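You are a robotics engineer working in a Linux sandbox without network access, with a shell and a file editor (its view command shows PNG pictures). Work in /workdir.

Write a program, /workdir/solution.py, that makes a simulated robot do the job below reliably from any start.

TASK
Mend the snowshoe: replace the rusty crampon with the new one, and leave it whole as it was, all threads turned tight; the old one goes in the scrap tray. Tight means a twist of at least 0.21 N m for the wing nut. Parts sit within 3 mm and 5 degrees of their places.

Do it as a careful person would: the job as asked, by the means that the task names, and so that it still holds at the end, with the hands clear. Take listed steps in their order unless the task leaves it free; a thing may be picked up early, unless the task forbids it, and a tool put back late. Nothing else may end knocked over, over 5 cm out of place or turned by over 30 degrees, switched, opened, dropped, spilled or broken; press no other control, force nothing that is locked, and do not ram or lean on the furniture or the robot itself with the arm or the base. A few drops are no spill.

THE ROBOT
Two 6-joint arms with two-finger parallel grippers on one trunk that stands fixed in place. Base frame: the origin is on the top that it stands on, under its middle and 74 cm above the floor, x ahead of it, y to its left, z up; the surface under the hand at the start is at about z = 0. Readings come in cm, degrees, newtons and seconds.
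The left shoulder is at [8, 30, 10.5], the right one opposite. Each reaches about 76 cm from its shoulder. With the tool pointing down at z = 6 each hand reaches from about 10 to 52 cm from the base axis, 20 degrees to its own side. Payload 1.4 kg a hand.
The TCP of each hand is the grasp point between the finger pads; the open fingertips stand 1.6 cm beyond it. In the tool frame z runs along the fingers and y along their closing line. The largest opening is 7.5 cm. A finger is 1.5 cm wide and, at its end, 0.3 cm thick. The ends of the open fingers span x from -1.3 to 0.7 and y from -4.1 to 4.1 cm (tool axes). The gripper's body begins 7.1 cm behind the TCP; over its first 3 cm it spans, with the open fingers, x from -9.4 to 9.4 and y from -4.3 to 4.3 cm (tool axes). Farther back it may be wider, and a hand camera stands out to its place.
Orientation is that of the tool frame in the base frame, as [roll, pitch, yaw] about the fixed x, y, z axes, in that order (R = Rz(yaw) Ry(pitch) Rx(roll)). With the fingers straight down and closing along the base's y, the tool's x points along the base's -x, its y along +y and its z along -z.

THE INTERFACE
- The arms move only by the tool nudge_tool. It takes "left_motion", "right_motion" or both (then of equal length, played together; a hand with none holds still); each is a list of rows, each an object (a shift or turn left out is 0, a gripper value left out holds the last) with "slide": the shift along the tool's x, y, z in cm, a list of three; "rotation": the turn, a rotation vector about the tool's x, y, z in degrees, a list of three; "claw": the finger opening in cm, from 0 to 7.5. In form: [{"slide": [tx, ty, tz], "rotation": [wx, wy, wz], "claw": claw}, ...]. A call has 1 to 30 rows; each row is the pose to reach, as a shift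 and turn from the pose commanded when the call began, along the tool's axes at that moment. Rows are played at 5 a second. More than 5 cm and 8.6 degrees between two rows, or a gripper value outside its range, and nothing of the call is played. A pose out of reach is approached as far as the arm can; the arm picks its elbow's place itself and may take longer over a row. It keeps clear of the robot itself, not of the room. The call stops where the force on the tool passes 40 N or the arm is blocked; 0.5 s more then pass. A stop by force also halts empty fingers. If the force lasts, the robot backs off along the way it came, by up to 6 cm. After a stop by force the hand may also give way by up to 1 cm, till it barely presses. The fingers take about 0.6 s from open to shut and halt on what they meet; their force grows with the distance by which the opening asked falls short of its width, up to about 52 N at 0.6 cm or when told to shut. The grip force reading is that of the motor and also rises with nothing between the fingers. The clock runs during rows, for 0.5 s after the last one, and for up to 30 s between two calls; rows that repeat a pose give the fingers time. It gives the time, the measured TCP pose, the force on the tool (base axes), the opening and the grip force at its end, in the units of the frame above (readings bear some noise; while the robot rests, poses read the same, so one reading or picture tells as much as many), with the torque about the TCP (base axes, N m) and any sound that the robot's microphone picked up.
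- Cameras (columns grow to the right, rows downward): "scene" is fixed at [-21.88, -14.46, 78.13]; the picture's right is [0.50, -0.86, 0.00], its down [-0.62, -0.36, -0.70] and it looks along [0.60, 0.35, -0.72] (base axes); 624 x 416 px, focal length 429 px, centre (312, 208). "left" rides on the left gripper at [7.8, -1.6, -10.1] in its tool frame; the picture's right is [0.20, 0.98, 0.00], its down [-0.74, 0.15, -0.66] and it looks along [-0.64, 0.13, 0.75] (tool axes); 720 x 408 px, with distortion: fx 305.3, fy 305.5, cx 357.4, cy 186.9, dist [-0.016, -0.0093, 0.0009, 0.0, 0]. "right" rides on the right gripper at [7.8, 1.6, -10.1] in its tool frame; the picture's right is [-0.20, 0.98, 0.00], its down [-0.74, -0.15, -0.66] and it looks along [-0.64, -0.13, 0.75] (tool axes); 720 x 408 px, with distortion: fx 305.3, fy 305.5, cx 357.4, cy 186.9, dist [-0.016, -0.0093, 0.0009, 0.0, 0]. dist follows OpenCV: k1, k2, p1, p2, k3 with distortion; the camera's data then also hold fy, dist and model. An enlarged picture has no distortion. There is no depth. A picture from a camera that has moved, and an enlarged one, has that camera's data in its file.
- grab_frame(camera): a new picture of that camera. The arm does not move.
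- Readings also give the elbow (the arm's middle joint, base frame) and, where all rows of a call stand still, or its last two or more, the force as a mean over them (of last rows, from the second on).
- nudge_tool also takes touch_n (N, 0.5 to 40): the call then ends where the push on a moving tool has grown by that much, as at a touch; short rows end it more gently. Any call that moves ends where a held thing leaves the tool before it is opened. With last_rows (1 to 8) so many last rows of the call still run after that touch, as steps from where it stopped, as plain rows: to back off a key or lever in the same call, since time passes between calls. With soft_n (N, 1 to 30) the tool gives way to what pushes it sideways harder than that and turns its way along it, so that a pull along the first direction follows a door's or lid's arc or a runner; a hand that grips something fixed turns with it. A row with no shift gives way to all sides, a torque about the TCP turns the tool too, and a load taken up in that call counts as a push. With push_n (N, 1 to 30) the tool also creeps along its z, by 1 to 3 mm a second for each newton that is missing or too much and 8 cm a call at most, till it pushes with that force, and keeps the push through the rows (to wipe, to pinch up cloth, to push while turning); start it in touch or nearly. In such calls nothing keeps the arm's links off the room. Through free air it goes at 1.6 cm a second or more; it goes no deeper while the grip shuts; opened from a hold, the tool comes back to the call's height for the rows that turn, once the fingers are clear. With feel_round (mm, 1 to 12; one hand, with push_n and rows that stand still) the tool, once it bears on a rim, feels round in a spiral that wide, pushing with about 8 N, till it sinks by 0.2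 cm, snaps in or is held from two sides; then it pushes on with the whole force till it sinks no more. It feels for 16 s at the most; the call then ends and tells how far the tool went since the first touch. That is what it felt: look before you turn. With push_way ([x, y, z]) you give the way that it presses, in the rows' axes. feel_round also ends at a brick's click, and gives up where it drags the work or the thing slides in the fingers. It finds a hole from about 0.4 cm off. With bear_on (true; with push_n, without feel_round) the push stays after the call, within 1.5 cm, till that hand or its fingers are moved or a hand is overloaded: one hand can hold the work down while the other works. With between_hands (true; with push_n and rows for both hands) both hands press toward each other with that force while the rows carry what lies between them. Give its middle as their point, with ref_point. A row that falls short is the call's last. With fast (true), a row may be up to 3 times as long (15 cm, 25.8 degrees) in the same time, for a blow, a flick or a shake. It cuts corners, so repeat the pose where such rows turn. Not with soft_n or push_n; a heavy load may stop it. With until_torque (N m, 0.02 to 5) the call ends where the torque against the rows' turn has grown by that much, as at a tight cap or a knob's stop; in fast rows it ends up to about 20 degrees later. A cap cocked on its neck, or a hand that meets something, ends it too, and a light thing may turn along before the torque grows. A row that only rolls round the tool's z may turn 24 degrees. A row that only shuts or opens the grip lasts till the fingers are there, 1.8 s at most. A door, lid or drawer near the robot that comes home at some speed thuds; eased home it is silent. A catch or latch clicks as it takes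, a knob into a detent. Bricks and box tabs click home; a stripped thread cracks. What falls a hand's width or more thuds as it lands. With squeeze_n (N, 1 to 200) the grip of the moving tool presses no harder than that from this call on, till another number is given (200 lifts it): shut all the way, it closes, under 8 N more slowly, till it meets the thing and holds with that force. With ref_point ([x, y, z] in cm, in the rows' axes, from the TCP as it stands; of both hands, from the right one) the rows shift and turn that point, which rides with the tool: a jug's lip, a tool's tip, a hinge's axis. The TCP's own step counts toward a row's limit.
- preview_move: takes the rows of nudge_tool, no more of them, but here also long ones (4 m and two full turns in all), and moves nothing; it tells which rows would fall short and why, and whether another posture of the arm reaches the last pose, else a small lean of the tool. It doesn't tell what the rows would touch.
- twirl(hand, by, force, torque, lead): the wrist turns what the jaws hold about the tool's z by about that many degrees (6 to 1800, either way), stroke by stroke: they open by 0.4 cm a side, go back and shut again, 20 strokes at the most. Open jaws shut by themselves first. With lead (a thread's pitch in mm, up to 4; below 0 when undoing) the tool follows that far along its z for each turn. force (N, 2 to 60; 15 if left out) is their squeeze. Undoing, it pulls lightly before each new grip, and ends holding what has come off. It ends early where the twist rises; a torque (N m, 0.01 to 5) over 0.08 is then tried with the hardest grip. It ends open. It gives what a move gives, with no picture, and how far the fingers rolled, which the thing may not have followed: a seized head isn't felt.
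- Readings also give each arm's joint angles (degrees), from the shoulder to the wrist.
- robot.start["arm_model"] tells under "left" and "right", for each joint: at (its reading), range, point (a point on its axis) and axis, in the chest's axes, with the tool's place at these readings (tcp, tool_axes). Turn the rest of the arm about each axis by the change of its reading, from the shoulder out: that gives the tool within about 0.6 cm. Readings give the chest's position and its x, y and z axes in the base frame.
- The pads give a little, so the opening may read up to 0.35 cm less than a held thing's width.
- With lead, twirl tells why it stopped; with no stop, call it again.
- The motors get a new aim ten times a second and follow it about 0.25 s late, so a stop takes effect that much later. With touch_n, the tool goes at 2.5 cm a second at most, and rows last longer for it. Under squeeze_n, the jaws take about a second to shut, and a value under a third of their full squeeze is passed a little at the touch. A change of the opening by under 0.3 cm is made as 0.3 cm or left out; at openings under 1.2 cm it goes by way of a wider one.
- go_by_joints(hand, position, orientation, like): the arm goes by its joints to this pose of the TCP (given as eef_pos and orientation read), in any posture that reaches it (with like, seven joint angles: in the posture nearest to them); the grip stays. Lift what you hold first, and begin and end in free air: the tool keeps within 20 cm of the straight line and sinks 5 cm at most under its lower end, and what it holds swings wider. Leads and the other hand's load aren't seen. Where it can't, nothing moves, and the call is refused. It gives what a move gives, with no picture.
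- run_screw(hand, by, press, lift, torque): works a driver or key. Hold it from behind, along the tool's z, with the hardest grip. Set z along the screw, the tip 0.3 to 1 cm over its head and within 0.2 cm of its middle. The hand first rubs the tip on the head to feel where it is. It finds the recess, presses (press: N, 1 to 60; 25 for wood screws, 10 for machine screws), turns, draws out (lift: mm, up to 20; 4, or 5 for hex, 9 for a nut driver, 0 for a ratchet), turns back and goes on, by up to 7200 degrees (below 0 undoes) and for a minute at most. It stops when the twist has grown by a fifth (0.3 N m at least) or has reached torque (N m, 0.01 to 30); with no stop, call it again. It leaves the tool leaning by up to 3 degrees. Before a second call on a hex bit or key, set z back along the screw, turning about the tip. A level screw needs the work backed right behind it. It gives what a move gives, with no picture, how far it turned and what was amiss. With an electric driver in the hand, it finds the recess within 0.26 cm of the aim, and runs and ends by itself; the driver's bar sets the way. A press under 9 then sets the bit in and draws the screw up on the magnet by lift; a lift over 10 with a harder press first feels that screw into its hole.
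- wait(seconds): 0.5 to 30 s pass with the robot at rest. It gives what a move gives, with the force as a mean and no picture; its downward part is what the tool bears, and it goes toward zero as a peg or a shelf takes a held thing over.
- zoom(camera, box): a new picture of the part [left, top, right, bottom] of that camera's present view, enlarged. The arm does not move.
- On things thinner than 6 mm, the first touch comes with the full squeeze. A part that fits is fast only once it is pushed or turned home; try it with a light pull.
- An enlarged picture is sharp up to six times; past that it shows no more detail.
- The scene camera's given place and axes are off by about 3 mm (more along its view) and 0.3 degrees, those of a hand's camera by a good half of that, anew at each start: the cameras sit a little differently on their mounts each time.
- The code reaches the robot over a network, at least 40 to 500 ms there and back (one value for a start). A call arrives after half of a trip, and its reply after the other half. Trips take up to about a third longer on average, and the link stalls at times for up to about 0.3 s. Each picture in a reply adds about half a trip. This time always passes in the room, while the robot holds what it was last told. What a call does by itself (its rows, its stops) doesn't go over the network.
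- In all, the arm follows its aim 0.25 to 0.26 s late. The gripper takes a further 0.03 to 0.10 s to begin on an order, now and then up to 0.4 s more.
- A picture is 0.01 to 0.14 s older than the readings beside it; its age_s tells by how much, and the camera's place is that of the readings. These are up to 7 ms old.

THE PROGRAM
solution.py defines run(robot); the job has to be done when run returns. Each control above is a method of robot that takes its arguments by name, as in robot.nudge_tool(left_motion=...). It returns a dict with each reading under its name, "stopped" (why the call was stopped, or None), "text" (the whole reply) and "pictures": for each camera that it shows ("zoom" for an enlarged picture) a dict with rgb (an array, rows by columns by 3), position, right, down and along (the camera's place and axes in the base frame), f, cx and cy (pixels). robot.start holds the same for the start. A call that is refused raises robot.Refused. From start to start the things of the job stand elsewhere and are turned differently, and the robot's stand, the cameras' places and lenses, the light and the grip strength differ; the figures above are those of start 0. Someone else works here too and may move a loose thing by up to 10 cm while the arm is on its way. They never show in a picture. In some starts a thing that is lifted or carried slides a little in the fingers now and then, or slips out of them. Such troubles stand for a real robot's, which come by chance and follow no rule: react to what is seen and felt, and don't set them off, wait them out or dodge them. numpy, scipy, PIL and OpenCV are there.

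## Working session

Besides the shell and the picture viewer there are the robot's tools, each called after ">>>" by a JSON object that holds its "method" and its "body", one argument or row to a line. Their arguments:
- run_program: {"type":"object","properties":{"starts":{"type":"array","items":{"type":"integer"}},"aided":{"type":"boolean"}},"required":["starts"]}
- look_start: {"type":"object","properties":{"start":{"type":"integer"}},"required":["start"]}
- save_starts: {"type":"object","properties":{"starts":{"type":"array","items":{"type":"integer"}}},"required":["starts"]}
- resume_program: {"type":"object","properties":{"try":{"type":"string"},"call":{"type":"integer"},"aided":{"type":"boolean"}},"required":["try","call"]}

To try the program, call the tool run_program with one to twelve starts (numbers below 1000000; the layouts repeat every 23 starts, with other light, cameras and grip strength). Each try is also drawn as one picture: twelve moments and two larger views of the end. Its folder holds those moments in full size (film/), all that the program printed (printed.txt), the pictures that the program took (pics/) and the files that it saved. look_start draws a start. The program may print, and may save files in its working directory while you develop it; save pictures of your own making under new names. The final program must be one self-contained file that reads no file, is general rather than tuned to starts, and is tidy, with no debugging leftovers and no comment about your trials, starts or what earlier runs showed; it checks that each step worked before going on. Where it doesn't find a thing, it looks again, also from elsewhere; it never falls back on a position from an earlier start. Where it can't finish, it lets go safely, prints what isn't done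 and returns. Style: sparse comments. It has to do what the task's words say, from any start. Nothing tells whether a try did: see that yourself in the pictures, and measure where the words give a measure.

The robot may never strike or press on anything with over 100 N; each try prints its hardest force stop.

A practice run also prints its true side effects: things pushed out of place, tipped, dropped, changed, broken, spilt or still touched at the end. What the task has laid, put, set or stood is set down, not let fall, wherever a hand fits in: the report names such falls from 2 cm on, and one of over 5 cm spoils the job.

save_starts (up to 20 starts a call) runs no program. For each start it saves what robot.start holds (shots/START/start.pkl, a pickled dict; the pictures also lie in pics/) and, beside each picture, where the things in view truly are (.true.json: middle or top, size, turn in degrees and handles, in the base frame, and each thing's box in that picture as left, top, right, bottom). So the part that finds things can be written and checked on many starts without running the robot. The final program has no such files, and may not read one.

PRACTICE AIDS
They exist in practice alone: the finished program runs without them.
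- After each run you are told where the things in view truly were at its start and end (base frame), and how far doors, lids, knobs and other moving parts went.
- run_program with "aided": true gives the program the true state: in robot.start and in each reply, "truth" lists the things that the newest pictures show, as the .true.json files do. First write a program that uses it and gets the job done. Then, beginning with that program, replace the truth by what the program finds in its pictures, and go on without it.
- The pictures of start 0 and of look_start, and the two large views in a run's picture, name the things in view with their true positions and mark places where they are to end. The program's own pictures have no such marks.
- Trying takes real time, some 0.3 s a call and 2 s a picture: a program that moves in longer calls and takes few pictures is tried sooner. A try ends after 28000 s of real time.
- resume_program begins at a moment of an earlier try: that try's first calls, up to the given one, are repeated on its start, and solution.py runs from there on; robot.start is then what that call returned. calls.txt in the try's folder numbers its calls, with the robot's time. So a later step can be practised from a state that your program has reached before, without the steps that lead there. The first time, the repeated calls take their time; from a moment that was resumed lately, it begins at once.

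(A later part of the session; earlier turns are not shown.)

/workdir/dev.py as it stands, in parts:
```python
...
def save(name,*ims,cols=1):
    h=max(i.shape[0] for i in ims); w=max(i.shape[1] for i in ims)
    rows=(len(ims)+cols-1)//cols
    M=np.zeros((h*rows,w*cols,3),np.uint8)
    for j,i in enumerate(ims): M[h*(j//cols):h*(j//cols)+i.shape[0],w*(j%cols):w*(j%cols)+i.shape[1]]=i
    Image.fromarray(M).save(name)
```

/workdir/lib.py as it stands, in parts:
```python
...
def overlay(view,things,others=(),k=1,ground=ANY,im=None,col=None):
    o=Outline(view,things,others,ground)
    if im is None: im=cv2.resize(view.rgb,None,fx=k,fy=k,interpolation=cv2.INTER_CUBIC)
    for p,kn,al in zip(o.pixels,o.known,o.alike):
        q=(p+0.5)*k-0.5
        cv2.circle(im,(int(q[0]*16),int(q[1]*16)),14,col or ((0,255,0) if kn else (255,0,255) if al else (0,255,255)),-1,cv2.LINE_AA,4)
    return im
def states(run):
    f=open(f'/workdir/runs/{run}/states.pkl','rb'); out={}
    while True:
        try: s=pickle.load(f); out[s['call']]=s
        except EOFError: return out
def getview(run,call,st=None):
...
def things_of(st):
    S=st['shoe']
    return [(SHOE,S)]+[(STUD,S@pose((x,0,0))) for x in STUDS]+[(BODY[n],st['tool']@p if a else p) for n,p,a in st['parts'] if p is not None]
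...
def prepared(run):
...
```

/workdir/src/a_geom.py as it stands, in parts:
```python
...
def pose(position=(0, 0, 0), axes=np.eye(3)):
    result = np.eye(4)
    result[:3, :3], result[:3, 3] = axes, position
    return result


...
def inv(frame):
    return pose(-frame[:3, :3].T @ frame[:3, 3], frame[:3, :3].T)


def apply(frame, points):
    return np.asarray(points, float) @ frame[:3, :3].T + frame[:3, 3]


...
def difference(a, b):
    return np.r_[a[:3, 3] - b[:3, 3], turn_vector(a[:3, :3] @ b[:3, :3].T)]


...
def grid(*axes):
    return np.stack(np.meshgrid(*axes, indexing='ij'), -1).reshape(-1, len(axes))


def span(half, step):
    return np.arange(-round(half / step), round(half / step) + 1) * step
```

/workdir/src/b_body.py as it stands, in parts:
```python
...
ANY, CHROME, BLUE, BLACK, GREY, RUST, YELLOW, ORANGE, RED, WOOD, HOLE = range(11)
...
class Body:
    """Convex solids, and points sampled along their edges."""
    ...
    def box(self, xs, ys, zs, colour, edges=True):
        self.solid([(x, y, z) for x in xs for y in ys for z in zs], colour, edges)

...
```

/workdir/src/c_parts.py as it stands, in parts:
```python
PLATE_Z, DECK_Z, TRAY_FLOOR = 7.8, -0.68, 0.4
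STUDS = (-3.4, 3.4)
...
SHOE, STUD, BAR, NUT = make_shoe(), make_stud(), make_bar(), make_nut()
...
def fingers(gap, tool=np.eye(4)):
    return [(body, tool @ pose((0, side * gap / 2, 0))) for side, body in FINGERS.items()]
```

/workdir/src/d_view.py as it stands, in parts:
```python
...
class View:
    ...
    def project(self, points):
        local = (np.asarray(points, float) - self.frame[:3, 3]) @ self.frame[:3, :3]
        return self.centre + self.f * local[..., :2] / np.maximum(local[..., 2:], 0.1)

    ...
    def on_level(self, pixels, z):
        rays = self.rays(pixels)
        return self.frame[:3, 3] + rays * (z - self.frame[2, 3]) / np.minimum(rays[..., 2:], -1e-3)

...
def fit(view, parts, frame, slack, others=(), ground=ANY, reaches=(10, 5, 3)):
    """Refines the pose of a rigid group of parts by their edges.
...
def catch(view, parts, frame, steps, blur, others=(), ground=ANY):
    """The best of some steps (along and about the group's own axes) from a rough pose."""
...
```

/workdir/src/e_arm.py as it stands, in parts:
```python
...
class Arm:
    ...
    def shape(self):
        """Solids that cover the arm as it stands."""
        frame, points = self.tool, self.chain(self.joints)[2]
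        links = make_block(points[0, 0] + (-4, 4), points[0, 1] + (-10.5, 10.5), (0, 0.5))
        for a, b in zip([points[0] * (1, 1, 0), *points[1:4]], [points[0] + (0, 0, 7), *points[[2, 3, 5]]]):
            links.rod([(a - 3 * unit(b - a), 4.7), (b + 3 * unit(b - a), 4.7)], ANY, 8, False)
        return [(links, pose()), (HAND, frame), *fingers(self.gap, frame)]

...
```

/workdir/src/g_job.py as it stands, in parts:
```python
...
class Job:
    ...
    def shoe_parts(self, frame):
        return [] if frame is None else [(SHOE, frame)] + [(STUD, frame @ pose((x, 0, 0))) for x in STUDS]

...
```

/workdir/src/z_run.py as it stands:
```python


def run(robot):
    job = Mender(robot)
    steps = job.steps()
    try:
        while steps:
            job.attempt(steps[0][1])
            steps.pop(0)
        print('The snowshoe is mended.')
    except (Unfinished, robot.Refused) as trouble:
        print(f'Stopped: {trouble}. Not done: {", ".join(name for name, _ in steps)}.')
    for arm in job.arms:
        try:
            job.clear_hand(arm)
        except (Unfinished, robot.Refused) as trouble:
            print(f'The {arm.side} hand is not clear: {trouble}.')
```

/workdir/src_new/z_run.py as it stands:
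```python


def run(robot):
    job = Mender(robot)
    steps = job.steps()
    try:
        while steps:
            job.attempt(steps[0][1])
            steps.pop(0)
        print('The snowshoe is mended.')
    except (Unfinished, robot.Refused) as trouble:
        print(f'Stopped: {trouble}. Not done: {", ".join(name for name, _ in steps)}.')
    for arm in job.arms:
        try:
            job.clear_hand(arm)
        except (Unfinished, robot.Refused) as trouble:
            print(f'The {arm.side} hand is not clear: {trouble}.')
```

```bash
cd /workdir && cat > t21.py <<'E'
from lib import *
ims=[]
for run in ('020_start115','020_start117'):
    J,T,V=prepared(run); print(list(V),T.keys())
    for k,v in V.items(): print(k,v.size,v.f,v.frame[:3,3])
    ks=[k for k in V if k[0] in 'lr' and k[1]==' ']
    ims+= [cv2.resize(V[k].rgb,(720,408)) for k in ks]
print(len(ims))
save('v/a.png',*[cv2.resize(i,(480,272)) for i in ims[:16]],cols=4)
E
python3 t21.py; cat dev.py | head -30; cat truths.py
```

```text
['start', 'rest', 'rest shoe', 'rest leaflet', 'r rest', 'l before', 'l over0', 'l over70', 'l over-70', 'over', 'over tray', 'over new', 'l out20', 'l out70', 'r out20', 'r out70'] dict_keys(['shoe', 'tray', 'new', 'leaflet'])
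start [624 416] 444.6 [-21.25 -13.13  79.49]
rest [624 416] 444.6 [-21.25 -13.13  79.49]
rest shoe [624 416] 818.4 [-21.25 -13.13  79.49]
rest leaflet [624 416] 629.1 [-21.25 -13.13  79.49]
r rest [720 408] 305.3 [ 15.57 -47.26  25.06]
l before [720 408] 305.3 [14.43 22.44 27.35]
l over0 [720 408] 305.3 [23.91 15.68 25.22]
l over70 [720 408] 305.3 [24.68  5.88 24.74]
l over-70 [720 408] 305.3 [31.86 19.83 24.86]
over [624 416] 444.6 [-21.25 -13.13  79.49]
over tray [624 416] 2402.1 [-21.25 -13.13  79.49]
over new [624 416] 1831.3 [-21.25 -13.13  79.49]
l out20 [720 408] 305.3 [17.25 32.58 27.39]
l out70 [720 408] 305.3 [11.26 40.01 27.51]
r out20 [720 408] 305.3 [ 16.53 -24.53  27.12]
r out70 [720 408] 305.3 [  8.44 -18.76  27.22]
['start', 'rest', 'rest shoe', 'rest leaflet', 'r rest', 'l before', 'l over0', 'l over70', 'l over-70', 'over', 'over tray', 'over new', 'l out20', 'l out70', 'r out20', 'r out70'] dict_keys(['shoe', 'tray', 'new', 'leaflet'])
start [624 416] 571.5 [-53.18 -93.76 123.28]
rest [624 416] 571.5 [-53.18 -93.76 123.28]
rest shoe [624 416] 1981.1 [-53.18 -93.76 123.28]
rest leaflet [624 416] 1328.1 [-53.18 -93.76 123.28]
r rest [720 408] 305.3 [ 15.33 -47.41  24.95]
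l before [720 408] 305.3 [14.59 22.13 27.46]
l over0 [720 408] 305.3 [25.9  13.72 24.84]
l over70 [720 408] 305.3 [28.07  4.37 24.93]
l over-70 [720 408] 305.3 [34.05 17.83 24.87]
over [624 416] 571.5 [-53.18 -93.76 123.28]
over tray [624 416] 3364.2 [-53.18 -93.76 123.28]
over new [624 416] 3364.2 [-53.18 -93.76 123.28]
l out20 [720 408] 305.3 [17.51 32.74 27.59]
l out70 [720 408] 305.3 [11.22 40.27 27.58]
r out20 [720 408] 305.3 [ 16.49 -24.63  27.09]
r out70 [720 408] 305.3 [  8.39 -18.54  27.14]
18
import numpy as np, json, cv2, pickle, glob
from PIL import Image
from base import Rz,Rv,vR
def load(path):
    p=json.load(open(path.replace('.png','.json')))
    for k in ('position','right','down','along'): p[k]=np.array(p[k])
    p['rgb']=np.array(Image.open(path).convert('RGB'))
    return p
def rectify(p,org,ex,ey,xr,yr,s=60,grid=1):
    xs=np.arange(xr[0],xr[1],1/s); ys=np.arange(yr[1],yr[0],-1/s)
    X,Y=np.meshgrid(xs,ys)
    P=np.array(org)+X[...,None]*ex+Y[...,None]*ey-p['position']
    z=P@p['along']
    u=p['cx']+p['f']*(P@p['right'])/z; v=p['cy']+p['f']*(P@p['down'])/z
    im=cv2.remap(p['rgb'],u.astype('f4'),v.astype('f4'),cv2.INTER_CUBIC)
    ov=im.copy()
    for x in np.arange(np.ceil(xr[0]/grid)*grid,xr[1],grid):
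        c=int(round((x-xr[0])*s)); cv2.line(ov,(c,0),(c,im.shape[0]),(0,255,255),1); cv2.putText(im,f'{x:g}',(c+2,12),0,0.4,(255,255,255)); cv2.putText(ov,f'{x:g}',(c+2,12),0,0.4,(255,255,255))
    for y in np.arange(np.ceil(yr[0]/grid)*grid,yr[1],grid):
        c=int(round((yr[1]-y)*s)); cv2.line(ov,(0,c),(im.shape[1],c),(0,255,255),1); cv2.putText(im,f'{y:g}',(2,c-2),0,0.4,(255,255,255)); cv2.putText(ov,f'{y:g}',(2,c-2),0,0.4,(255,255,255))
    return cv2.addWeighted(im,.7,ov,.3,0)
def save(name,*ims,cols=1):
    h=max(i.shape[0] for i in ims); w=max(i.shape[1] for i in ims)
    rows=(len(ims)+cols-1)//cols
    M=np.zeros((h*rows,w*cols,3),np.uint8)
    for j,i in enumerate(ims): M[h*(j//cols):h*(j//cols)+i.shape[0],w*(j%cols):w*(j%cols)+i.shape[1]]=i
    Image.fromarray(M).save(name)
TRUTH=[{'key': {'snowshoe': [34.6, 15.4], 'leaflet': [56.2, -0.8], 'scrap tray': [63.9, 35.7], 'crampon': [21.0, -9.7]}, 'shoe': [[-0.7071, 0.7071, 0.0, 30.7675], [-0.7071, -0.7071, 0.0, 11.5675], [0.0, 0.0, 1.0, 7.8], [0.0, 0.0, 0.0, 1.0]], 'tray': [[-0.5299, 0.848, 0.0, 63.9], [-0.848, -0.5299, -0.0, 35.7], [-0.0, 0.0, 1.0, 0.0], [0.0, 0.0, 0.0, 1.0]], 'new': [[-0.309, 0.9511, 0.0, 21.0], [-0.9511, -0.309, -0.0, -9.7], [-0.0, 0.0, 1.0, 0.0], [0.0, 0.0, 0.0, 1.0]], 'leaflet': [[-0.6561, 0.7547, 0.0, 56.2], [-0.7547, -0.6561, -0.0, -0.8], [-0.0, 0.0, 1.0, 0.0], [0.0, 0.0, 0.0, 1.0]]}, {'key': {'snowshoe': [33.5, 25.4], 'leaflet': [56.8, 26.6], 'scrap tray': [22.5, 60.8], 'crampon': [29.9, -4.0]}, 'shoe': [[0.0, 1.0, 0.0, 33.5], [-1.0, 0.0, 0.0, 19.98], [0.0, 0.0, 1.0, 7.8], [0.0, 0.0, 0.0, 1.0]], 'tray': [[-0.3746, 0.9272, 0.0, 22.5], [-0.9272, -0.3746, -0.0, 60.8], [-0.0, 0.0, 1.0, 0.0], [0.0, 0.0, 0.0, 1.0]], 'new': [[0.9455, 0.3256, 0.0, 29.9], [-0.3256, 0.9455, -0.0, -4.0], [-0.0, 0.0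, 1.0, 0.0], [0.0, 0.0, 0.0, 1.0]], 'leaflet': [[0.1736, 0.9848, 0.0, 56.8], [-0.9848, 0.1736, -0.0, 26.6], [-0.0, 0.0, 1.0, 0.0], [0.0, 0.0, 0.0, 1.0]]}, {'key': {'snowshoe': [33.5, 15.4], 'leaflet': [61.6, 26.5], 'scrap tray': [34.9, 53.4], 'crampon': [42.1, -17.7]}, 'shoe': [[0.0, 1.0, 0.0, 33.5], [-1.0, 0.0, 0.0, 9.98], [0.0, 0.0, 1.0, 7.8], [0.0, 0.0, 0.0, 1.0]], 'tray': [[-0.3256, 0.9455, 0.0, 34.9], [-0.9455, -0.3256, -0.0, 53.4], [-0.0, 0.0, 1.0, 0.0], [0.0, 0.0, 0.0, 1.0]], 'new': [[-0.9994, -0.0349, 0.0, 42.1], [0.0349, -0.9994, 0.0, -17.7], [0.0, 0.0, 1.0, 0.0], [0.0, 0.0, 0.0, 1.0]], 'leaflet': [[-0.0349, 0.9994, 0.0, 61.6], [-0.9994, -0.0349, -0.0, 26.5], [-0.0, 0.0, 1.0, 0.0], [0.0, 0.0, 0.0, 1.0]]}, {'key': {'snowshoe': [33.5, 25.4], 'leaflet': [60.3, 29.8], 'scrap tray': [35.3, 59.6], 'crampon': [39.3, -15.0]}, 'shoe': [[0.0, 1.0, 0.0, 33.5], [-1.0, 0.0, 0.0, 19.98], [0.0, 0.0, 1.0, 7.8], [0.0, 0.0, 0.0, 1.0]], 'tray': [[0.3584, 0.9336, 0.0, 35.3], [-0.9336, 0.3584, -0.0, 59.6], [-0.0, 0.0, 1.0, 0.0], [0.0, 0.0, 0.0, 1.0]], 'new': [[-0.9336, -0.3584, 0.0, 39.3], [0.3584, -0.9336, 0.0, -15.0], [0.0, 0.0, 1.0, 0.0], [0.0, 0.0, 0.0, 1.0]], 'leaflet': [[0.1045, 0.9945, 0.0, 60.3], [-0.9945, 0.1045, -0.0, 29.8], [-0.0, 0.0, 1.0, 0.0], [0.0, 0.0, 0.0, 1.0]]}, {'key': {'snowshoe': [33.5, 15.4], 'leaflet': [57.2, 25.6], 'scrap tray': [35.1, 49.5], 'crampon': [27.2, -26.8]}, 'shoe': [[0.0, 1.0, 0.0, 33.5], [-1.0, 0.0, 0.0, 9.98], [0.0, 0.0, 1.0, 7.8], [0.0, 0.0, 0.0, 1.0]], 'tray': [[-0.5, 0.866, 0.0, 35.1], [-0.866, -0.5, -0.0, 49.5], [-0.0, 0.0, 1.0, 0.0], [0.0, 0.0, 0.0, 1.0]], 'new': [[0.454, 0.891, 0.0, 27.2], [-0.891, 0.454, -0.0, -26.8], [-0.0, 0.0, 1.0, 0.0], [0.0, 0.0, 0.0, 1.0]], 'leaflet': [[-0.0698, 0.9976, 0.0, 57.2], [-0.9976, -0.0698, -0.0, 25.6], [-0.0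, 0.0, 1.0, 0.0], [0.0, 0.0, 0.0, 1.0]]}, {'key': {'snowshoe': [33.5, 25.4], 'leaflet': [58.6, 30.8], 'scrap tray': [30.1, 62.6], 'crampon': [27.9, -9.1]}, 'shoe': [[0.0, 1.0, 0.0, 33.5], [-1.0, 0.0, 0.0, 19.98], [0.0, 0.0, 1.0, 7.8], [0.0, 0.0, 0.0, 1.0]], 'tray': [[-0.2756, 0.9613, 0.0, 30.1], [-0.9613, -0.2756, -0.0, 62.6], [-0.0, 0.0, 1.0, 0.0], [0.0, 0.0, 0.0, 1.0]], 'new': [[0.7071, 0.7071, 0.0, 27.9], [-0.7071, 0.7071, -0.0, -9.1], [-0.0, 0.0, 1.0, 0.0], [0.0, 0.0, 0.0, 1.0]], 'leaflet': [[0.1736, 0.9848, 0.0, 58.6], [-0.9848, 0.1736, -0.0, 30.8], [-0.0, 0.0, 1.0, 0.0], [0.0, 0.0, 0.0, 1.0]]}, {'key': {'snowshoe': [27.5, 8.4], 'leaflet': [44.6, -18.1], 'scrap tray': [56.0, 32.3], 'crampon': [15.8, -16.1]}, 'shoe': [[-0.7071, 0.7071, 0.0, 23.6675], [-0.7071, -0.7071, 0.0, 4.5675], [0.0, 0.0, 1.0, 7.8], [0.0, 0.0, 0.0, 1.0]], 'tray': [[-0.848, 0.5299, 0.0, 56.0], [-0.5299, -0.848, -0.0, 32.3], [-0.0, 0.0, 1.0, 0.0], [0.0, 0.0, 0.0, 1.0]], 'new': [[0.5736, -0.8192, 0.0, 15.8], [0.8192, 0.5736, 0.0, -16.1], [0.0, 0.0, 1.0, 0.0], [0.0, 0.0, 0.0, 1.0]], 'leaflet': [[-0.6157, 0.788, 0.0, 44.6], [-0.788, -0.6157, -0.0, -18.1], [-0.0, 0.0, 1.0, 0.0], [0.0, 0.0, 0.0, 1.0]]}, {'key': {'snowshoe': [34.6, 15.4], 'leaflet': [55.4, 0.9], 'scrap tray': [60.7, 43.4], 'crampon': [21.0, -13.9]}, 'shoe': [[-0.7071, 0.7071, 0.0, 30.7675], [-0.7071, -0.7071, 0.0, 11.5675], [0.0, 0.0, 1.0, 7.8], [0.0, 0.0, 0.0, 1.0]], 'tray': [[-0.9816, 0.1908, 0.0, 60.7], [-0.1908, -0.9816, -0.0, 43.4], [-0.0, 0.0, 1.0, 0.0], [0.0, 0.0, 0.0, 1.0]], 'new': [[-0.9781, -0.2079, 0.0, 21.0], [0.2079, -0.9781, 0.0, -13.9], [0.0, 0.0, 1.0, 0.0], [0.0, 0.0, 0.0, 1.0]], 'leaflet': [[-0.8387, 0.5446, 0.0, 55.4], [-0.5446, -0.8387, -0.0, 0.9], [-0.0, 0.0, 1.0, 0.0], [0.0, 0.0, 0.0, 1.0]]}, {'key': {'snowshoe': [31.1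, 19.0], 'leaflet': [59.2, 5.0], 'scrap tray': [48.1, 50.2], 'crampon': [15.3, -4.2]}, 'shoe': [[-0.7071, 0.7071, 0.0, 27.2675], [-0.7071, -0.7071, 0.0, 15.1675], [0.0, 0.0, 1.0, 7.8], [0.0, 0.0, 0.0, 1.0]], 'tray': [[-0.8746, 0.4848, 0.0, 48.1], [-0.4848, -0.8746, -0.0, 50.2], [-0.0, 0.0, 1.0, 0.0], [0.0, 0.0, 0.0, 1.0]], 'new': [[-0.9205, 0.3907, 0.0, 15.3], [-0.3907, -0.9205, -0.0, -4.2], [-0.0, 0.0, 1.0, 0.0], [0.0, 0.0, 0.0, 1.0]], 'leaflet': [[-0.7193, 0.6947, 0.0, 59.2], [-0.6947, -0.7193, -0.0, 5.0], [-0.0, 0.0, 1.0, 0.0], [0.0, 0.0, 0.0, 1.0]]}, {'key': {'snowshoe': [34.6, 15.4], 'leaflet': [47.4, -8.7], 'scrap tray': [50.6, 47.7], 'crampon': [11.5, -10.6]}, 'shoe': [[-0.7071, 0.7071, 0.0, 30.7675], [-0.7071, -0.7071, 0.0, 11.5675], [0.0, 0.0, 1.0, 7.8], [0.0, 0.0, 0.0, 1.0]], 'tray': [[-0.225, 0.9744, 0.0, 50.6], [-0.9744, -0.225, -0.0, 47.7], [-0.0, 0.0, 1.0, 0.0], [0.0, 0.0, 0.0, 1.0]], 'new': [[-0.9063, -0.4226, 0.0, 11.5], [0.4226, -0.9063, 0.0, -10.6], [0.0, 0.0, 1.0, 0.0], [0.0, 0.0, 0.0, 1.0]], 'leaflet': [[-0.7771, 0.6293, 0.0, 47.4], [-0.6293, -0.7771, -0.0, -8.7], [-0.0, 0.0, 1.0, 0.0], [0.0, 0.0, 0.0, 1.0]]}, {'key': {'snowshoe': [27.5, 8.4], 'leaflet': [50.5, -7.2], 'scrap tray': [58.8, 28.4], 'crampon': [9.4, -13.3]}, 'shoe': [[-0.7071, 0.7071, 0.0, 23.6675], [-0.7071, -0.7071, 0.0, 4.5675], [0.0, 0.0, 1.0, 7.8], [0.0, 0.0, 0.0, 1.0]], 'tray': [[-0.788, 0.6157, 0.0, 58.8], [-0.6157, -0.788, -0.0, 28.4], [-0.0, 0.0, 1.0, 0.0], [0.0, 0.0, 0.0, 1.0]], 'new': [[-0.6561, -0.7547, 0.0, 9.4], [0.7547, -0.6561, 0.0, -13.3], [0.0, 0.0, 1.0, 0.0], [0.0, 0.0, 0.0, 1.0]], 'leaflet': [[-0.7314, 0.682, 0.0, 50.5], [-0.682, -0.7314, -0.0, -7.2], [-0.0, 0.0, 1.0, 0.0], [0.0, 0.0, 0.0, 1.0]]}, {'key': {'snowshoe': [33.5, 15.4], 'leaflet': [55.6, 27.6], 'scrap tray':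 [28.6, 50.9], 'crampon': [33.0, -22.2]}, 'shoe': [[0.0, 1.0, 0.0, 33.5], [-1.0, 0.0, 0.0, 9.98], [0.0, 0.0, 1.0, 7.8], [0.0, 0.0, 0.0, 1.0]], 'tray': [[0.3256, 0.9455, 0.0, 28.6], [-0.9455, 0.3256, -0.0, 50.9], [-0.0, 0.0, 1.0, 0.0], [0.0, 0.0, 0.0, 1.0]], 'new': [[0.9659, 0.2588, 0.0, 33.0], [-0.2588, 0.9659, -0.0, -22.2], [-0.0, 0.0, 1.0, 0.0], [0.0, 0.0, 0.0, 1.0]], 'leaflet': [[0.0872, 0.9962, 0.0, 55.6], [-0.9962, 0.0872, -0.0, 27.6], [-0.0, 0.0, 1.0, 0.0], [0.0, 0.0, 0.0, 1.0]]}, {'key': {'snowshoe': [31.1, 11.9], 'leaflet': [58.0, 0.9], 'scrap tray': [60.4, 35.0], 'crampon': [9.0, -14.5]}, 'shoe': [[-0.7071, 0.7071, 0.0, 27.2675], [-0.7071, -0.7071, 0.0, 8.0675], [0.0, 0.0, 1.0, 7.8], [0.0, 0.0, 0.0, 1.0]], 'tray': [[-0.766, 0.6428, 0.0, 60.4], [-0.6428, -0.766, -0.0, 35.0], [-0.0, 0.0, 1.0, 0.0], [0.0, 0.0, 0.0, 1.0]], 'new': [[0.1045, -0.9945, 0.0, 9.0], [0.9945, 0.1045, 0.0, -14.5], [0.0, 0.0, 1.0, 0.0], [0.0, 0.0, 0.0, 1.0]], 'leaflet': [[-0.6428, 0.766, 0.0, 58.0], [-0.766, -0.6428, -0.0, 0.9], [-0.0, 0.0, 1.0, 0.0], [0.0, 0.0, 0.0, 1.0]]}, {'key': {'snowshoe': [34.6, 22.5], 'leaflet': [46.6, -3.2], 'scrap tray': [59.0, 46.0], 'crampon': [14.9, -0.4]}, 'shoe': [[-0.7071, 0.7071, 0.0, 30.7675], [-0.7071, -0.7071, 0.0, 18.6675], [0.0, 0.0, 1.0, 7.8], [0.0, 0.0, 0.0, 1.0]], 'tray': [[-0.5446, 0.8387, 0.0, 59.0], [-0.8387, -0.5446, -0.0, 46.0], [-0.0, 0.0, 1.0, 0.0], [0.0, 0.0, 0.0, 1.0]], 'new': [[0.309, -0.9511, 0.0, 14.9], [0.9511, 0.309, 0.0, -0.4], [0.0, 0.0, 1.0, 0.0], [0.0, 0.0, 0.0, 1.0]], 'leaflet': [[-0.515, 0.8572, 0.0, 46.6], [-0.8572, -0.515, -0.0, -3.2], [-0.0, 0.0, 1.0, 0.0], [0.0, 0.0, 0.0, 1.0]]}, {'key': {'snowshoe': [33.5, 15.4], 'leaflet': [58.9, 7.0], 'scrap tray': [26.8, 50.0], 'crampon': [39.3, -18.3]}, 'shoe': [[0.0, 1.0, 0.0, 33.5], [-1.0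, 0.0, 0.0, 9.98], [0.0, 0.0, 1.0, 7.8], [0.0, 0.0, 0.0, 1.0]], 'tray': [[-0.1219, 0.9925, 0.0, 26.8], [-0.9925, -0.1219, -0.0, 50.0], [-0.0, 0.0, 1.0, 0.0], [0.0, 0.0, 0.0, 1.0]], 'new': [[-0.2756, -0.9613, 0.0, 39.3], [0.9613, -0.2756, 0.0, -18.3], [0.0, 0.0, 1.0, 0.0], [0.0, 0.0, 0.0, 1.0]], 'leaflet': [[-0.225, 0.9744, 0.0, 58.9], [-0.9744, -0.225, -0.0, 7.0], [-0.0, 0.0, 1.0, 0.0], [0.0, 0.0, 0.0, 1.0]]}, {'key': {'snowshoe': [34.6, 15.4], 'leaflet': [56.3, -1.1], 'scrap tray': [62.5, 40.3], 'crampon': [8.9, -4.8]}, 'shoe': [[-0.7071, 0.7071, 0.0, 30.7675], [-0.7071, -0.7071, 0.0, 11.5675], [0.0, 0.0, 1.0, 7.8], [0.0, 0.0, 0.0, 1.0]], 'tray': [[-0.5736, 0.8192, 0.0, 62.5], [-0.8192, -0.5736, -0.0, 40.3], [-0.0, 0.0, 1.0, 0.0], [0.0, 0.0, 0.0, 1.0]], 'new': [[-0.6018, 0.7986, 0.0, 8.9], [-0.7986, -0.6018, -0.0, -4.8], [-0.0, 0.0, 1.0, 0.0], [0.0, 0.0, 0.0, 1.0]], 'leaflet': [[-0.8572, 0.515, 0.0, 56.3], [-0.515, -0.8572, -0.0, -1.1], [-0.0, 0.0, 1.0, 0.0], [0.0, 0.0, 0.0, 1.0]]}, {'key': {'snowshoe': [33.5, 25.4], 'leaflet': [61.8, 25.2], 'scrap tray': [36.5, 63.3], 'crampon': [33.3, -7.7]}, 'shoe': [[0.0, 1.0, 0.0, 33.5], [-1.0, 0.0, 0.0, 19.98], [0.0, 0.0, 1.0, 7.8], [0.0, 0.0, 0.0, 1.0]], 'tray': [[-0.4848, 0.8746, 0.0, 36.5], [-0.8746, -0.4848, -0.0, 63.3], [-0.0, 0.0, 1.0, 0.0], [0.0, 0.0, 0.0, 1.0]], 'new': [[-0.7771, -0.6293, 0.0, 33.3], [0.6293, -0.7771, 0.0, -7.7], [0.0, 0.0, 1.0, 0.0], [0.0, 0.0, 0.0, 1.0]], 'leaflet': [[-0.0175, 0.9998, 0.0, 61.8], [-0.9998, -0.0175, -0.0, 25.2], [-0.0, 0.0, 1.0, 0.0], [0.0, 0.0, 0.0, 1.0]]}, {'key': {'snowshoe': [34.6, 15.4], 'leaflet': [53.8, -6.4], 'scrap tray': [55.5, 44.7], 'crampon': [11.6, -8.7]}, 'shoe': [[-0.7071, 0.7071, 0.0, 30.7675], [-0.7071, -0.7071, 0.0, 11.5675], [0.0, 0.0, 1.0, 7.8], [0.0, 0.0, 0.0, 1.0]],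 'tray': [[-0.3256, 0.9455, 0.0, 55.5], [-0.9455, -0.3256, -0.0, 44.7], [-0.0, 0.0, 1.0, 0.0], [0.0, 0.0, 0.0, 1.0]], 'new': [[-0.3746, 0.9272, 0.0, 11.6], [-0.9272, -0.3746, -0.0, -8.7], [-0.0, 0.0, 1.0, 0.0], [0.0, 0.0, 0.0, 1.0]], 'leaflet': [[-0.7547, 0.6561, 0.0, 53.8], [-0.6561, -0.7547, -0.0, -6.4], [-0.0, 0.0, 1.0, 0.0], [0.0, 0.0, 0.0, 1.0]]}, {'key': {'snowshoe': [33.5, 15.4], 'leaflet': [57.2, 12.1], 'scrap tray': [32.0, 48.8], 'crampon': [38.2, -17.9]}, 'shoe': [[0.0, 1.0, 0.0, 33.5], [-1.0, 0.0, 0.0, 9.98], [0.0, 0.0, 1.0, 7.8], [0.0, 0.0, 0.0, 1.0]], 'tray': [[0.1045, 0.9945, 0.0, 32.0], [-0.9945, 0.1045, -0.0, 48.8], [-0.0, 0.0, 1.0, 0.0], [0.0, 0.0, 0.0, 1.0]], 'new': [[0.7771, -0.6293, 0.0, 38.2], [0.6293, 0.7771, 0.0, -17.9], [0.0, 0.0, 1.0, 0.0], [0.0, 0.0, 0.0, 1.0]], 'leaflet': [[0.1219, 0.9925, 0.0, 57.2], [-0.9925, 0.1219, -0.0, 12.1], [-0.0, 0.0, 1.0, 0.0], [0.0, 0.0, 0.0, 1.0]]}, {'key': {'snowshoe': [34.6, 22.5], 'leaflet': [44.3, -3.6], 'scrap tray': [62.0, 44.3], 'crampon': [14.9, 4.5]}, 'shoe': [[-0.7071, 0.7071, 0.0, 30.7675], [-0.7071, -0.7071, 0.0, 18.6675], [0.0, 0.0, 1.0, 7.8], [0.0, 0.0, 0.0, 1.0]], 'tray': [[-0.9659, 0.2588, 0.0, 62.0], [-0.2588, -0.9659, -0.0, 44.3], [-0.0, 0.0, 1.0, 0.0], [0.0, 0.0, 0.0, 1.0]], 'new': [[-0.9744, 0.225, 0.0, 14.9], [-0.225, -0.9744, -0.0, 4.5], [-0.0, 0.0, 1.0, 0.0], [0.0, 0.0, 0.0, 1.0]], 'leaflet': [[-0.5736, 0.8192, 0.0, 44.3], [-0.8192, -0.5736, -0.0, -3.6], [-0.0, 0.0, 1.0, 0.0], [0.0, 0.0, 0.0, 1.0]]}, {'key': {'snowshoe': [27.5, 8.4], 'leaflet': [51.1, -5.0], 'scrap tray': [44.2, 37.9], 'crampon': [22.6, -21.5]}, 'shoe': [[-0.7071, 0.7071, 0.0, 23.6675], [-0.7071, -0.7071, 0.0, 4.5675], [0.0, 0.0, 1.0, 7.8], [0.0, 0.0, 0.0, 1.0]], 'tray': [[-0.7771, 0.6293, 0.0, 44.2], [-0.6293, -0.7771, -0.0,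 37.9], [-0.0, 0.0, 1.0, 0.0], [0.0, 0.0, 0.0, 1.0]], 'new': [[-0.6018, -0.7986, 0.0, 22.6], [0.7986, -0.6018, 0.0, -21.5], [0.0, 0.0, 1.0, 0.0], [0.0, 0.0, 0.0, 1.0]], 'leaflet': [[-0.829, 0.5592, 0.0, 51.1], [-0.5592, -0.829, -0.0, -5.0], [-0.0, 0.0, 1.0, 0.0], [0.0, 0.0, 0.0, 1.0]]}, {'key': {'snowshoe': [33.5, 25.4], 'leaflet': [56.2, 19.8], 'scrap tray': [29.9, 63.2], 'crampon': [22.4, -12.2]}, 'shoe': [[0.0, 1.0, 0.0, 33.5], [-1.0, 0.0, 0.0, 19.98], [0.0, 0.0, 1.0, 7.8], [0.0, 0.0, 0.0, 1.0]], 'tray': [[-0.3907, 0.9205, 0.0, 29.9], [-0.9205, -0.3907, -0.0, 63.2], [-0.0, 0.0, 1.0, 0.0], [0.0, 0.0, 0.0, 1.0]], 'new': [[0.8572, -0.515, 0.0, 22.4], [0.515, 0.8572, 0.0, -12.2], [0.0, 0.0, 1.0, 0.0], [0.0, 0.0, 0.0, 1.0]], 'leaflet': [[-0.1736, 0.9848, 0.0, 56.2], [-0.9848, -0.1736, -0.0, 19.8], [-0.0, 0.0, 1.0, 0.0], [0.0, 0.0, 0.0, 1.0]]}, {'key': {'snowshoe': [33.5, 15.4], 'leaflet': [59.1, 27.2], 'scrap tray': [30.2, 51.9], 'crampon': [31.2, -13.9]}, 'shoe': [[0.0, 1.0, 0.0, 33.5], [-1.0, 0.0, 0.0, 9.98], [0.0, 0.0, 1.0, 7.8], [0.0, 0.0, 0.0, 1.0]], 'tray': [[-0.309, 0.9511, 0.0, 30.2], [-0.9511, -0.309, -0.0, 51.9], [-0.0, 0.0, 1.0, 0.0], [0.0, 0.0, 0.0, 1.0]], 'new': [[0.9455, 0.3256, 0.0, 31.2], [-0.3256, 0.9455, -0.0, -13.9], [-0.0, 0.0, 1.0, 0.0], [0.0, 0.0, 0.0, 1.0]], 'leaflet': [[0.0349, 0.9994, 0.0, 59.1], [-0.9994, 0.0349, -0.0, 27.2], [-0.0, 0.0, 1.0, 0.0], [0.0, 0.0, 0.0, 1.0]]}]
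def layout(robot):
    return min(TRUTH,key=lambda T:sum(min([norm(np.subtract(T['key'][n],t['centre'][:2])) for t in robot.start['truth'] if t['name']==n] or [0]) for n in T['key']))
```

View /workdir/v/a.png

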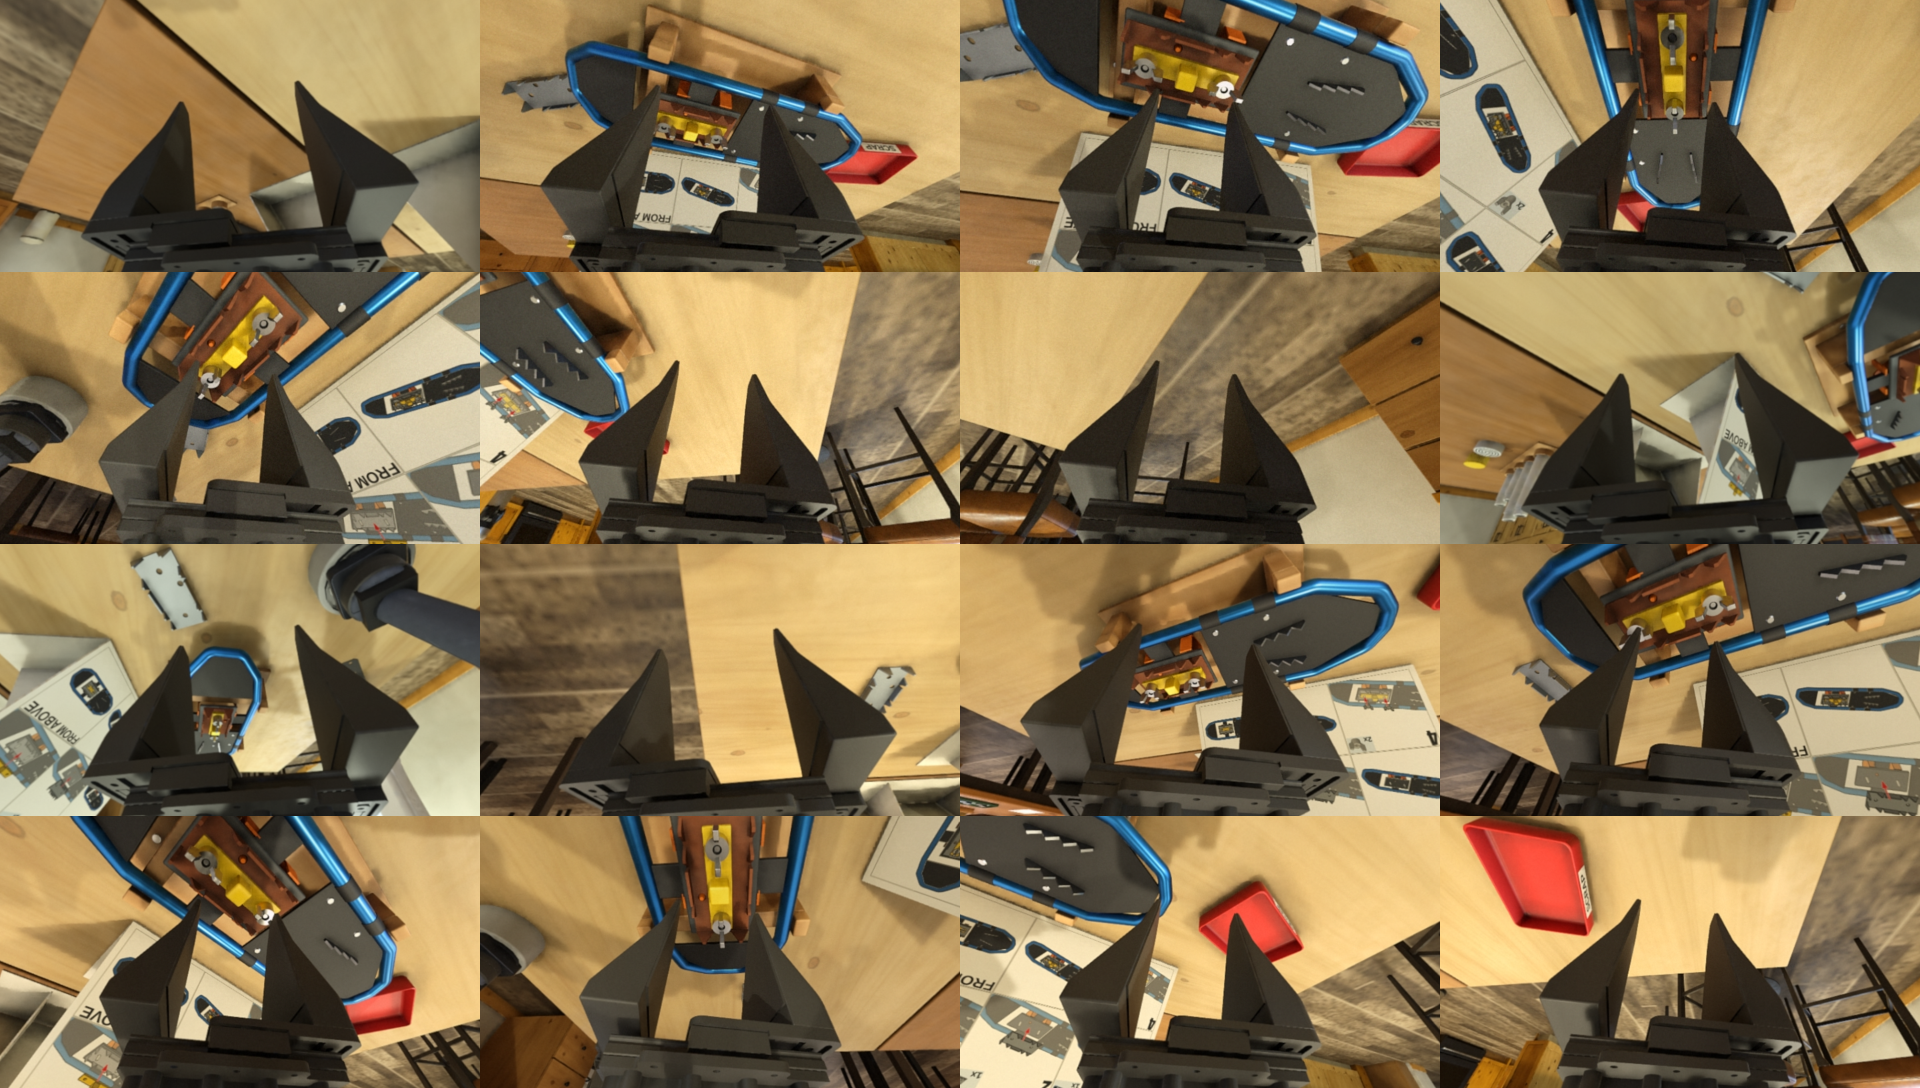

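```bash
cd /workdir && cat > t21.py <<'E'
from lib import *
def cradle():
    body=Body(0.4)
    body.box((-21.2,8.4),(-9.7,9.7),(-7.8,-6.8),ANY)
    for x in (-18.9,6.1):
        body.box((x-1.2,x+1.2),(-9.2,9.2),(-6.8,-1.56),ANY)
        for s in(-1,1): body.box((x-1.2,x+1.2),(s*7.5,s*9.2),(-1.56,-0.3),ANY)
    return body
C=cradle()
ims=[]
for run,ks in (('020_start115',['l before','rest shoe','l over-70']),('020_start117',['rest shoe','l before','l over0'])):
    J,T,V=prepared(run)
    for k in ks:
        v=V[k]; S=T['shoe']
        al=J.shoe_parts(pose())
        g=catch(v,al,S,grid(span(2.4,0.15),span(2.4,0.15),[0],[0],[0],span(3,3)),4,v.arms)
        f=fit(v,al,g,[1,1,1,4,4,4],v.arms,reaches=(12,8,5,3)); print(k,f.share)
        im=overlay(v,[(C,f.frame)],J.shoe_parts(f.frame)+v.arms,2,col=(255,0,255))
        c=v.project(apply(f.frame,(-6,0,-3)))*2
        x0=int(np.clip(c[0]-400,0,im.shape[1]-800)); y0=int(np.clip(c[1]-280,0,im.shape[0]-520))
        ims.append(im[y0:y0+520,x0:x0+800])
save('v/a.png',*ims,cols=2)
E
python3 t21.py
```

```text
l before 0.7882340269534771
rest shoe 0.8638092488406981
l over-70 0.833421407014903
rest shoe 0.7734526779327766
l before 0.6994197378928019
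l over0 0.860916836541082
```

View /workdir/v/a.png

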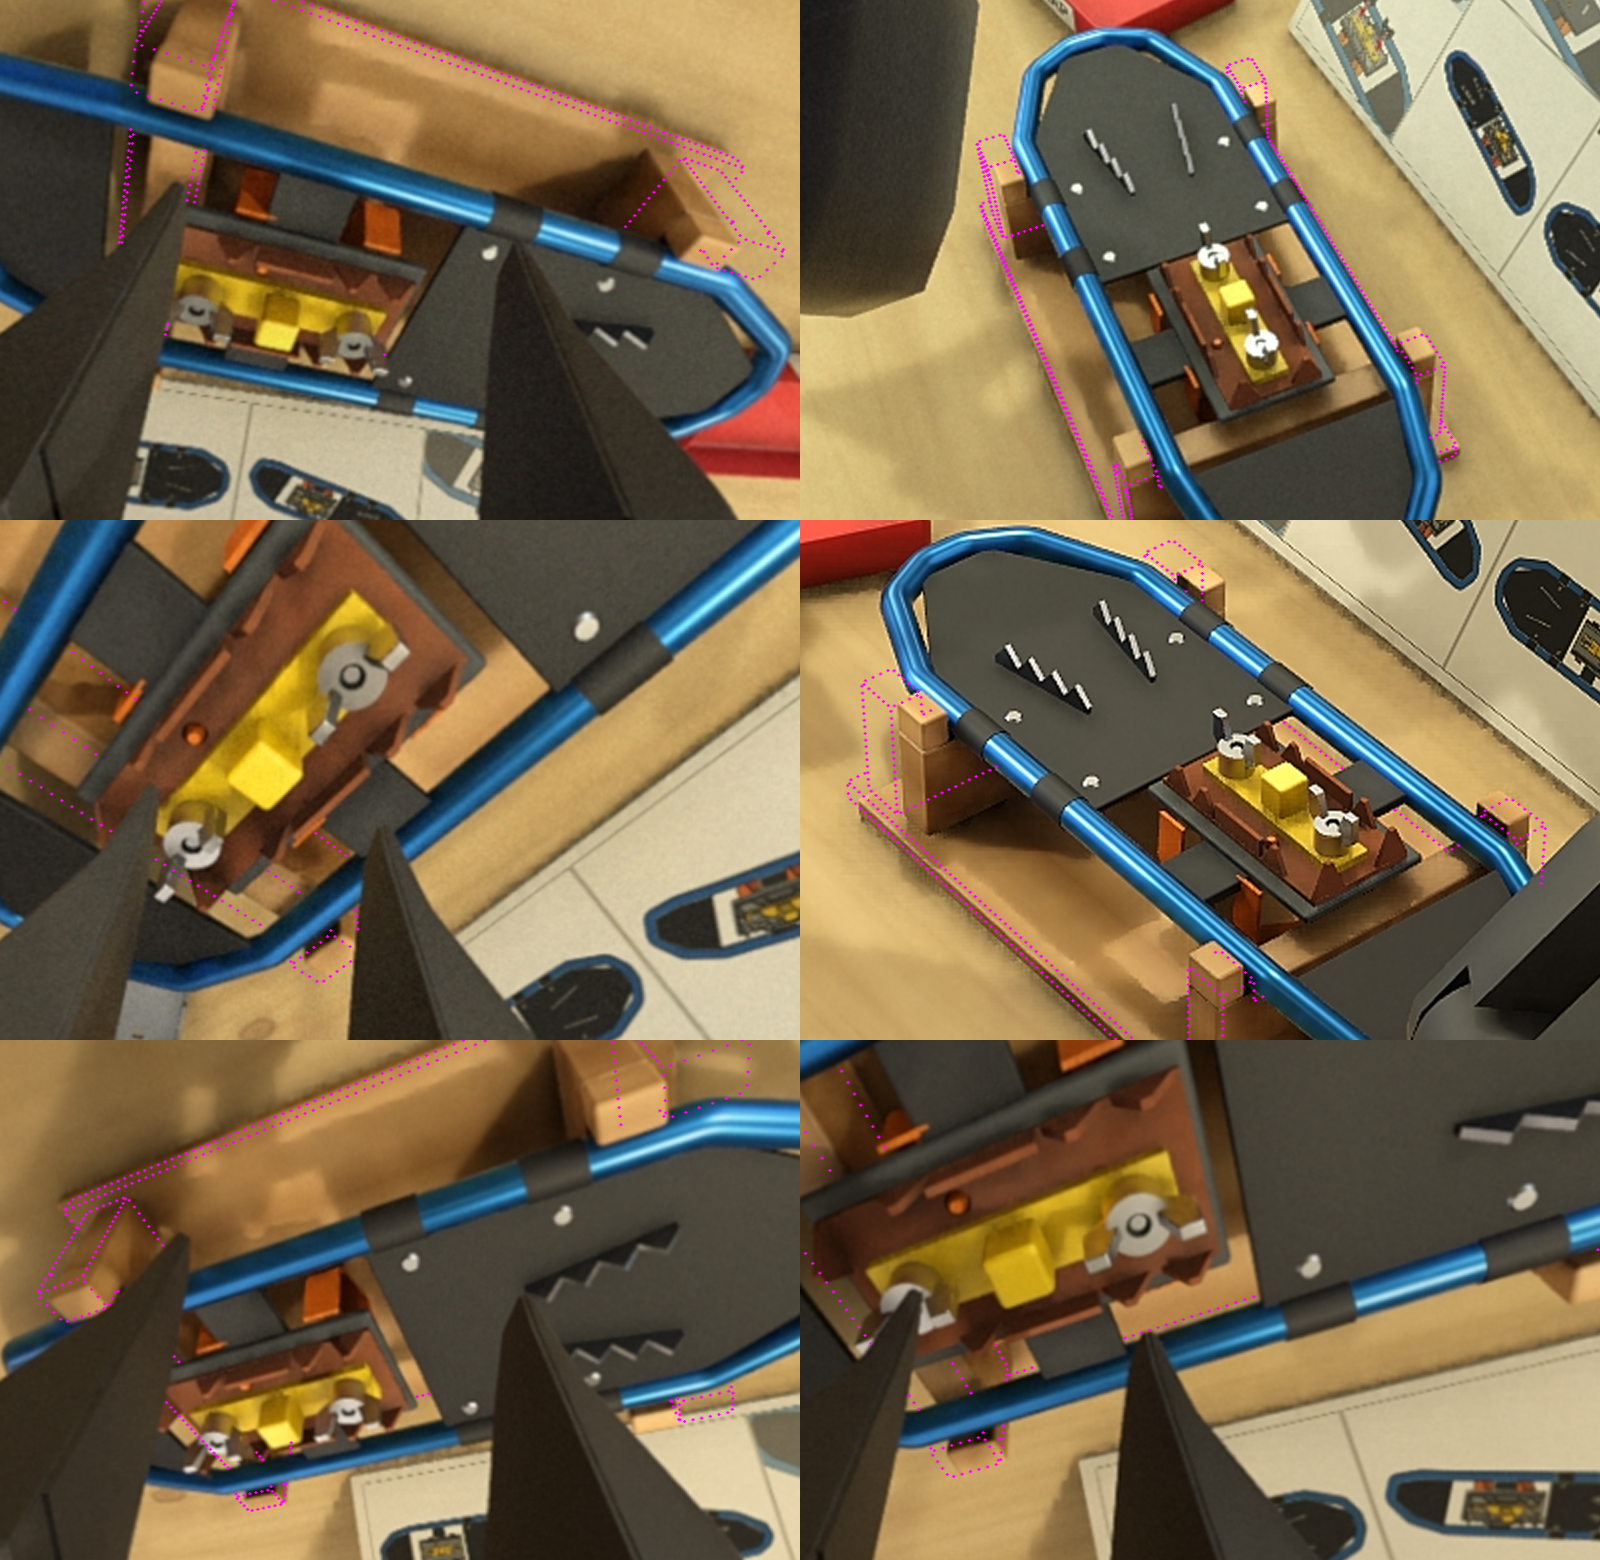

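```bash
cd /workdir && cp -r src src_bak3 && cat > t22.py <<'E'
from lib import *
run='023_start255'
st=states(run)[272]; v=getview(run,272,st); S=st['shoe']
parts=[(SHOE,pose())]+[(STUD,pose((x,0,0))) for x in STUDS]
others=fingers(st['gap'],st['tool'])+[t for t in things_of(st)[3:]]
pivot=pose(v.on_level(v.size/2,PLATE_Z),v.frame[:3,:3])
about=[(b,inv(pivot)@S@p) for b,p in parts]
for reach,step,blur in ((2.4,.15,5),(5,.25,8)):
    t=time.time()
    steps=grid(span(reach,step),span(reach,step),[0],[0],[0],span(3,3))
    g=catch(v,about,pivot,steps,blur,others)@inv(pivot)@S
    f=fit(v,parts,g,[1,1,1,4,4,4],others,reaches=(18,12,8,5,3))
    print(reach,f.share,difference(f.frame,S),time.time()-t)
save('v/a.png',overlay(v,things_of(st),fingers(st['gap'],st['tool'])),overlay(v,[(b,f.frame@p) for b,p in parts],others),cols=2)
E
python3 t22.py; cat src/a_geom.py | sed -n 1,95p | grep -E '^def |^[A-Z]' ; grep -n 'learn' runs/023_start255/log.txt | head -4; grep -n 'learn' runs/023_start257/log.txt | sed -n '1,2p'; for s in 257 259 265 275 260; do grep -A3 'thread_on new' runs/023_start$s/log.txt | grep -q ' r ' && grep -A8 'thread_on new' runs/023_start$s/log.txt | grep -m1 learn; done
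```

```text
2.4 0.5879729649779759 [-0.24  1.41  1.17  0.79  4.67  5.15] 0.42101502418518066
5 0.57380714590509 [-0.24  1.41  1.16  0.74  4.66  5.12] 0.5975441932678223
def turn(vector):
def turn_vector(matrix):
def pose(position=(0, 0, 0), axes=np.eye(3)):
def flat(x, y, z, yaw=0.0):
def inv(frame):
def apply(frame, points):
def wrap(angle, period=360.0):
def yaw_of(frame):
def tilt_of(frame):
def unit(vectors):
def norm(vector):
def nudge(step):
def levelled(frame, z):
def difference(a, b):
def distance(a, b):
def shifted(frame, change):
def raised(frame, height):
def line(a, b, step=2.0, angle=7.5):
def grid(*axes):
def span(half, step):
17:   7    learn 0.8 [-0.76 -2.04 -0.11  0.52  0.27  1.05] left [0. 0. 0.]
22:  10    learn 0.84 [-0.03 -0.01 -0.09 -0.05 -0.3  -0.4 ] left [0. 0. 0.]
27:  13    learn 0.91 [-0.02 -0.04  0.03 -0.19  0.26  0.26] left [0. 0. 0.]
41:  22    learn 0.85 [ 0.12  0.01  0.05  0.04 -0.06 -0.01] left [0. 0. 0.]
17:   7    learn 0.89 [ 0.28  1.18 -0.21  0.73  2.65  3.13] left [0. 0. 0.]
22:  10    learn 0.88 [ 0.1  -0.13 -0.01 -0.17  0.16 -0.27] left [0. 0. 0.]
```

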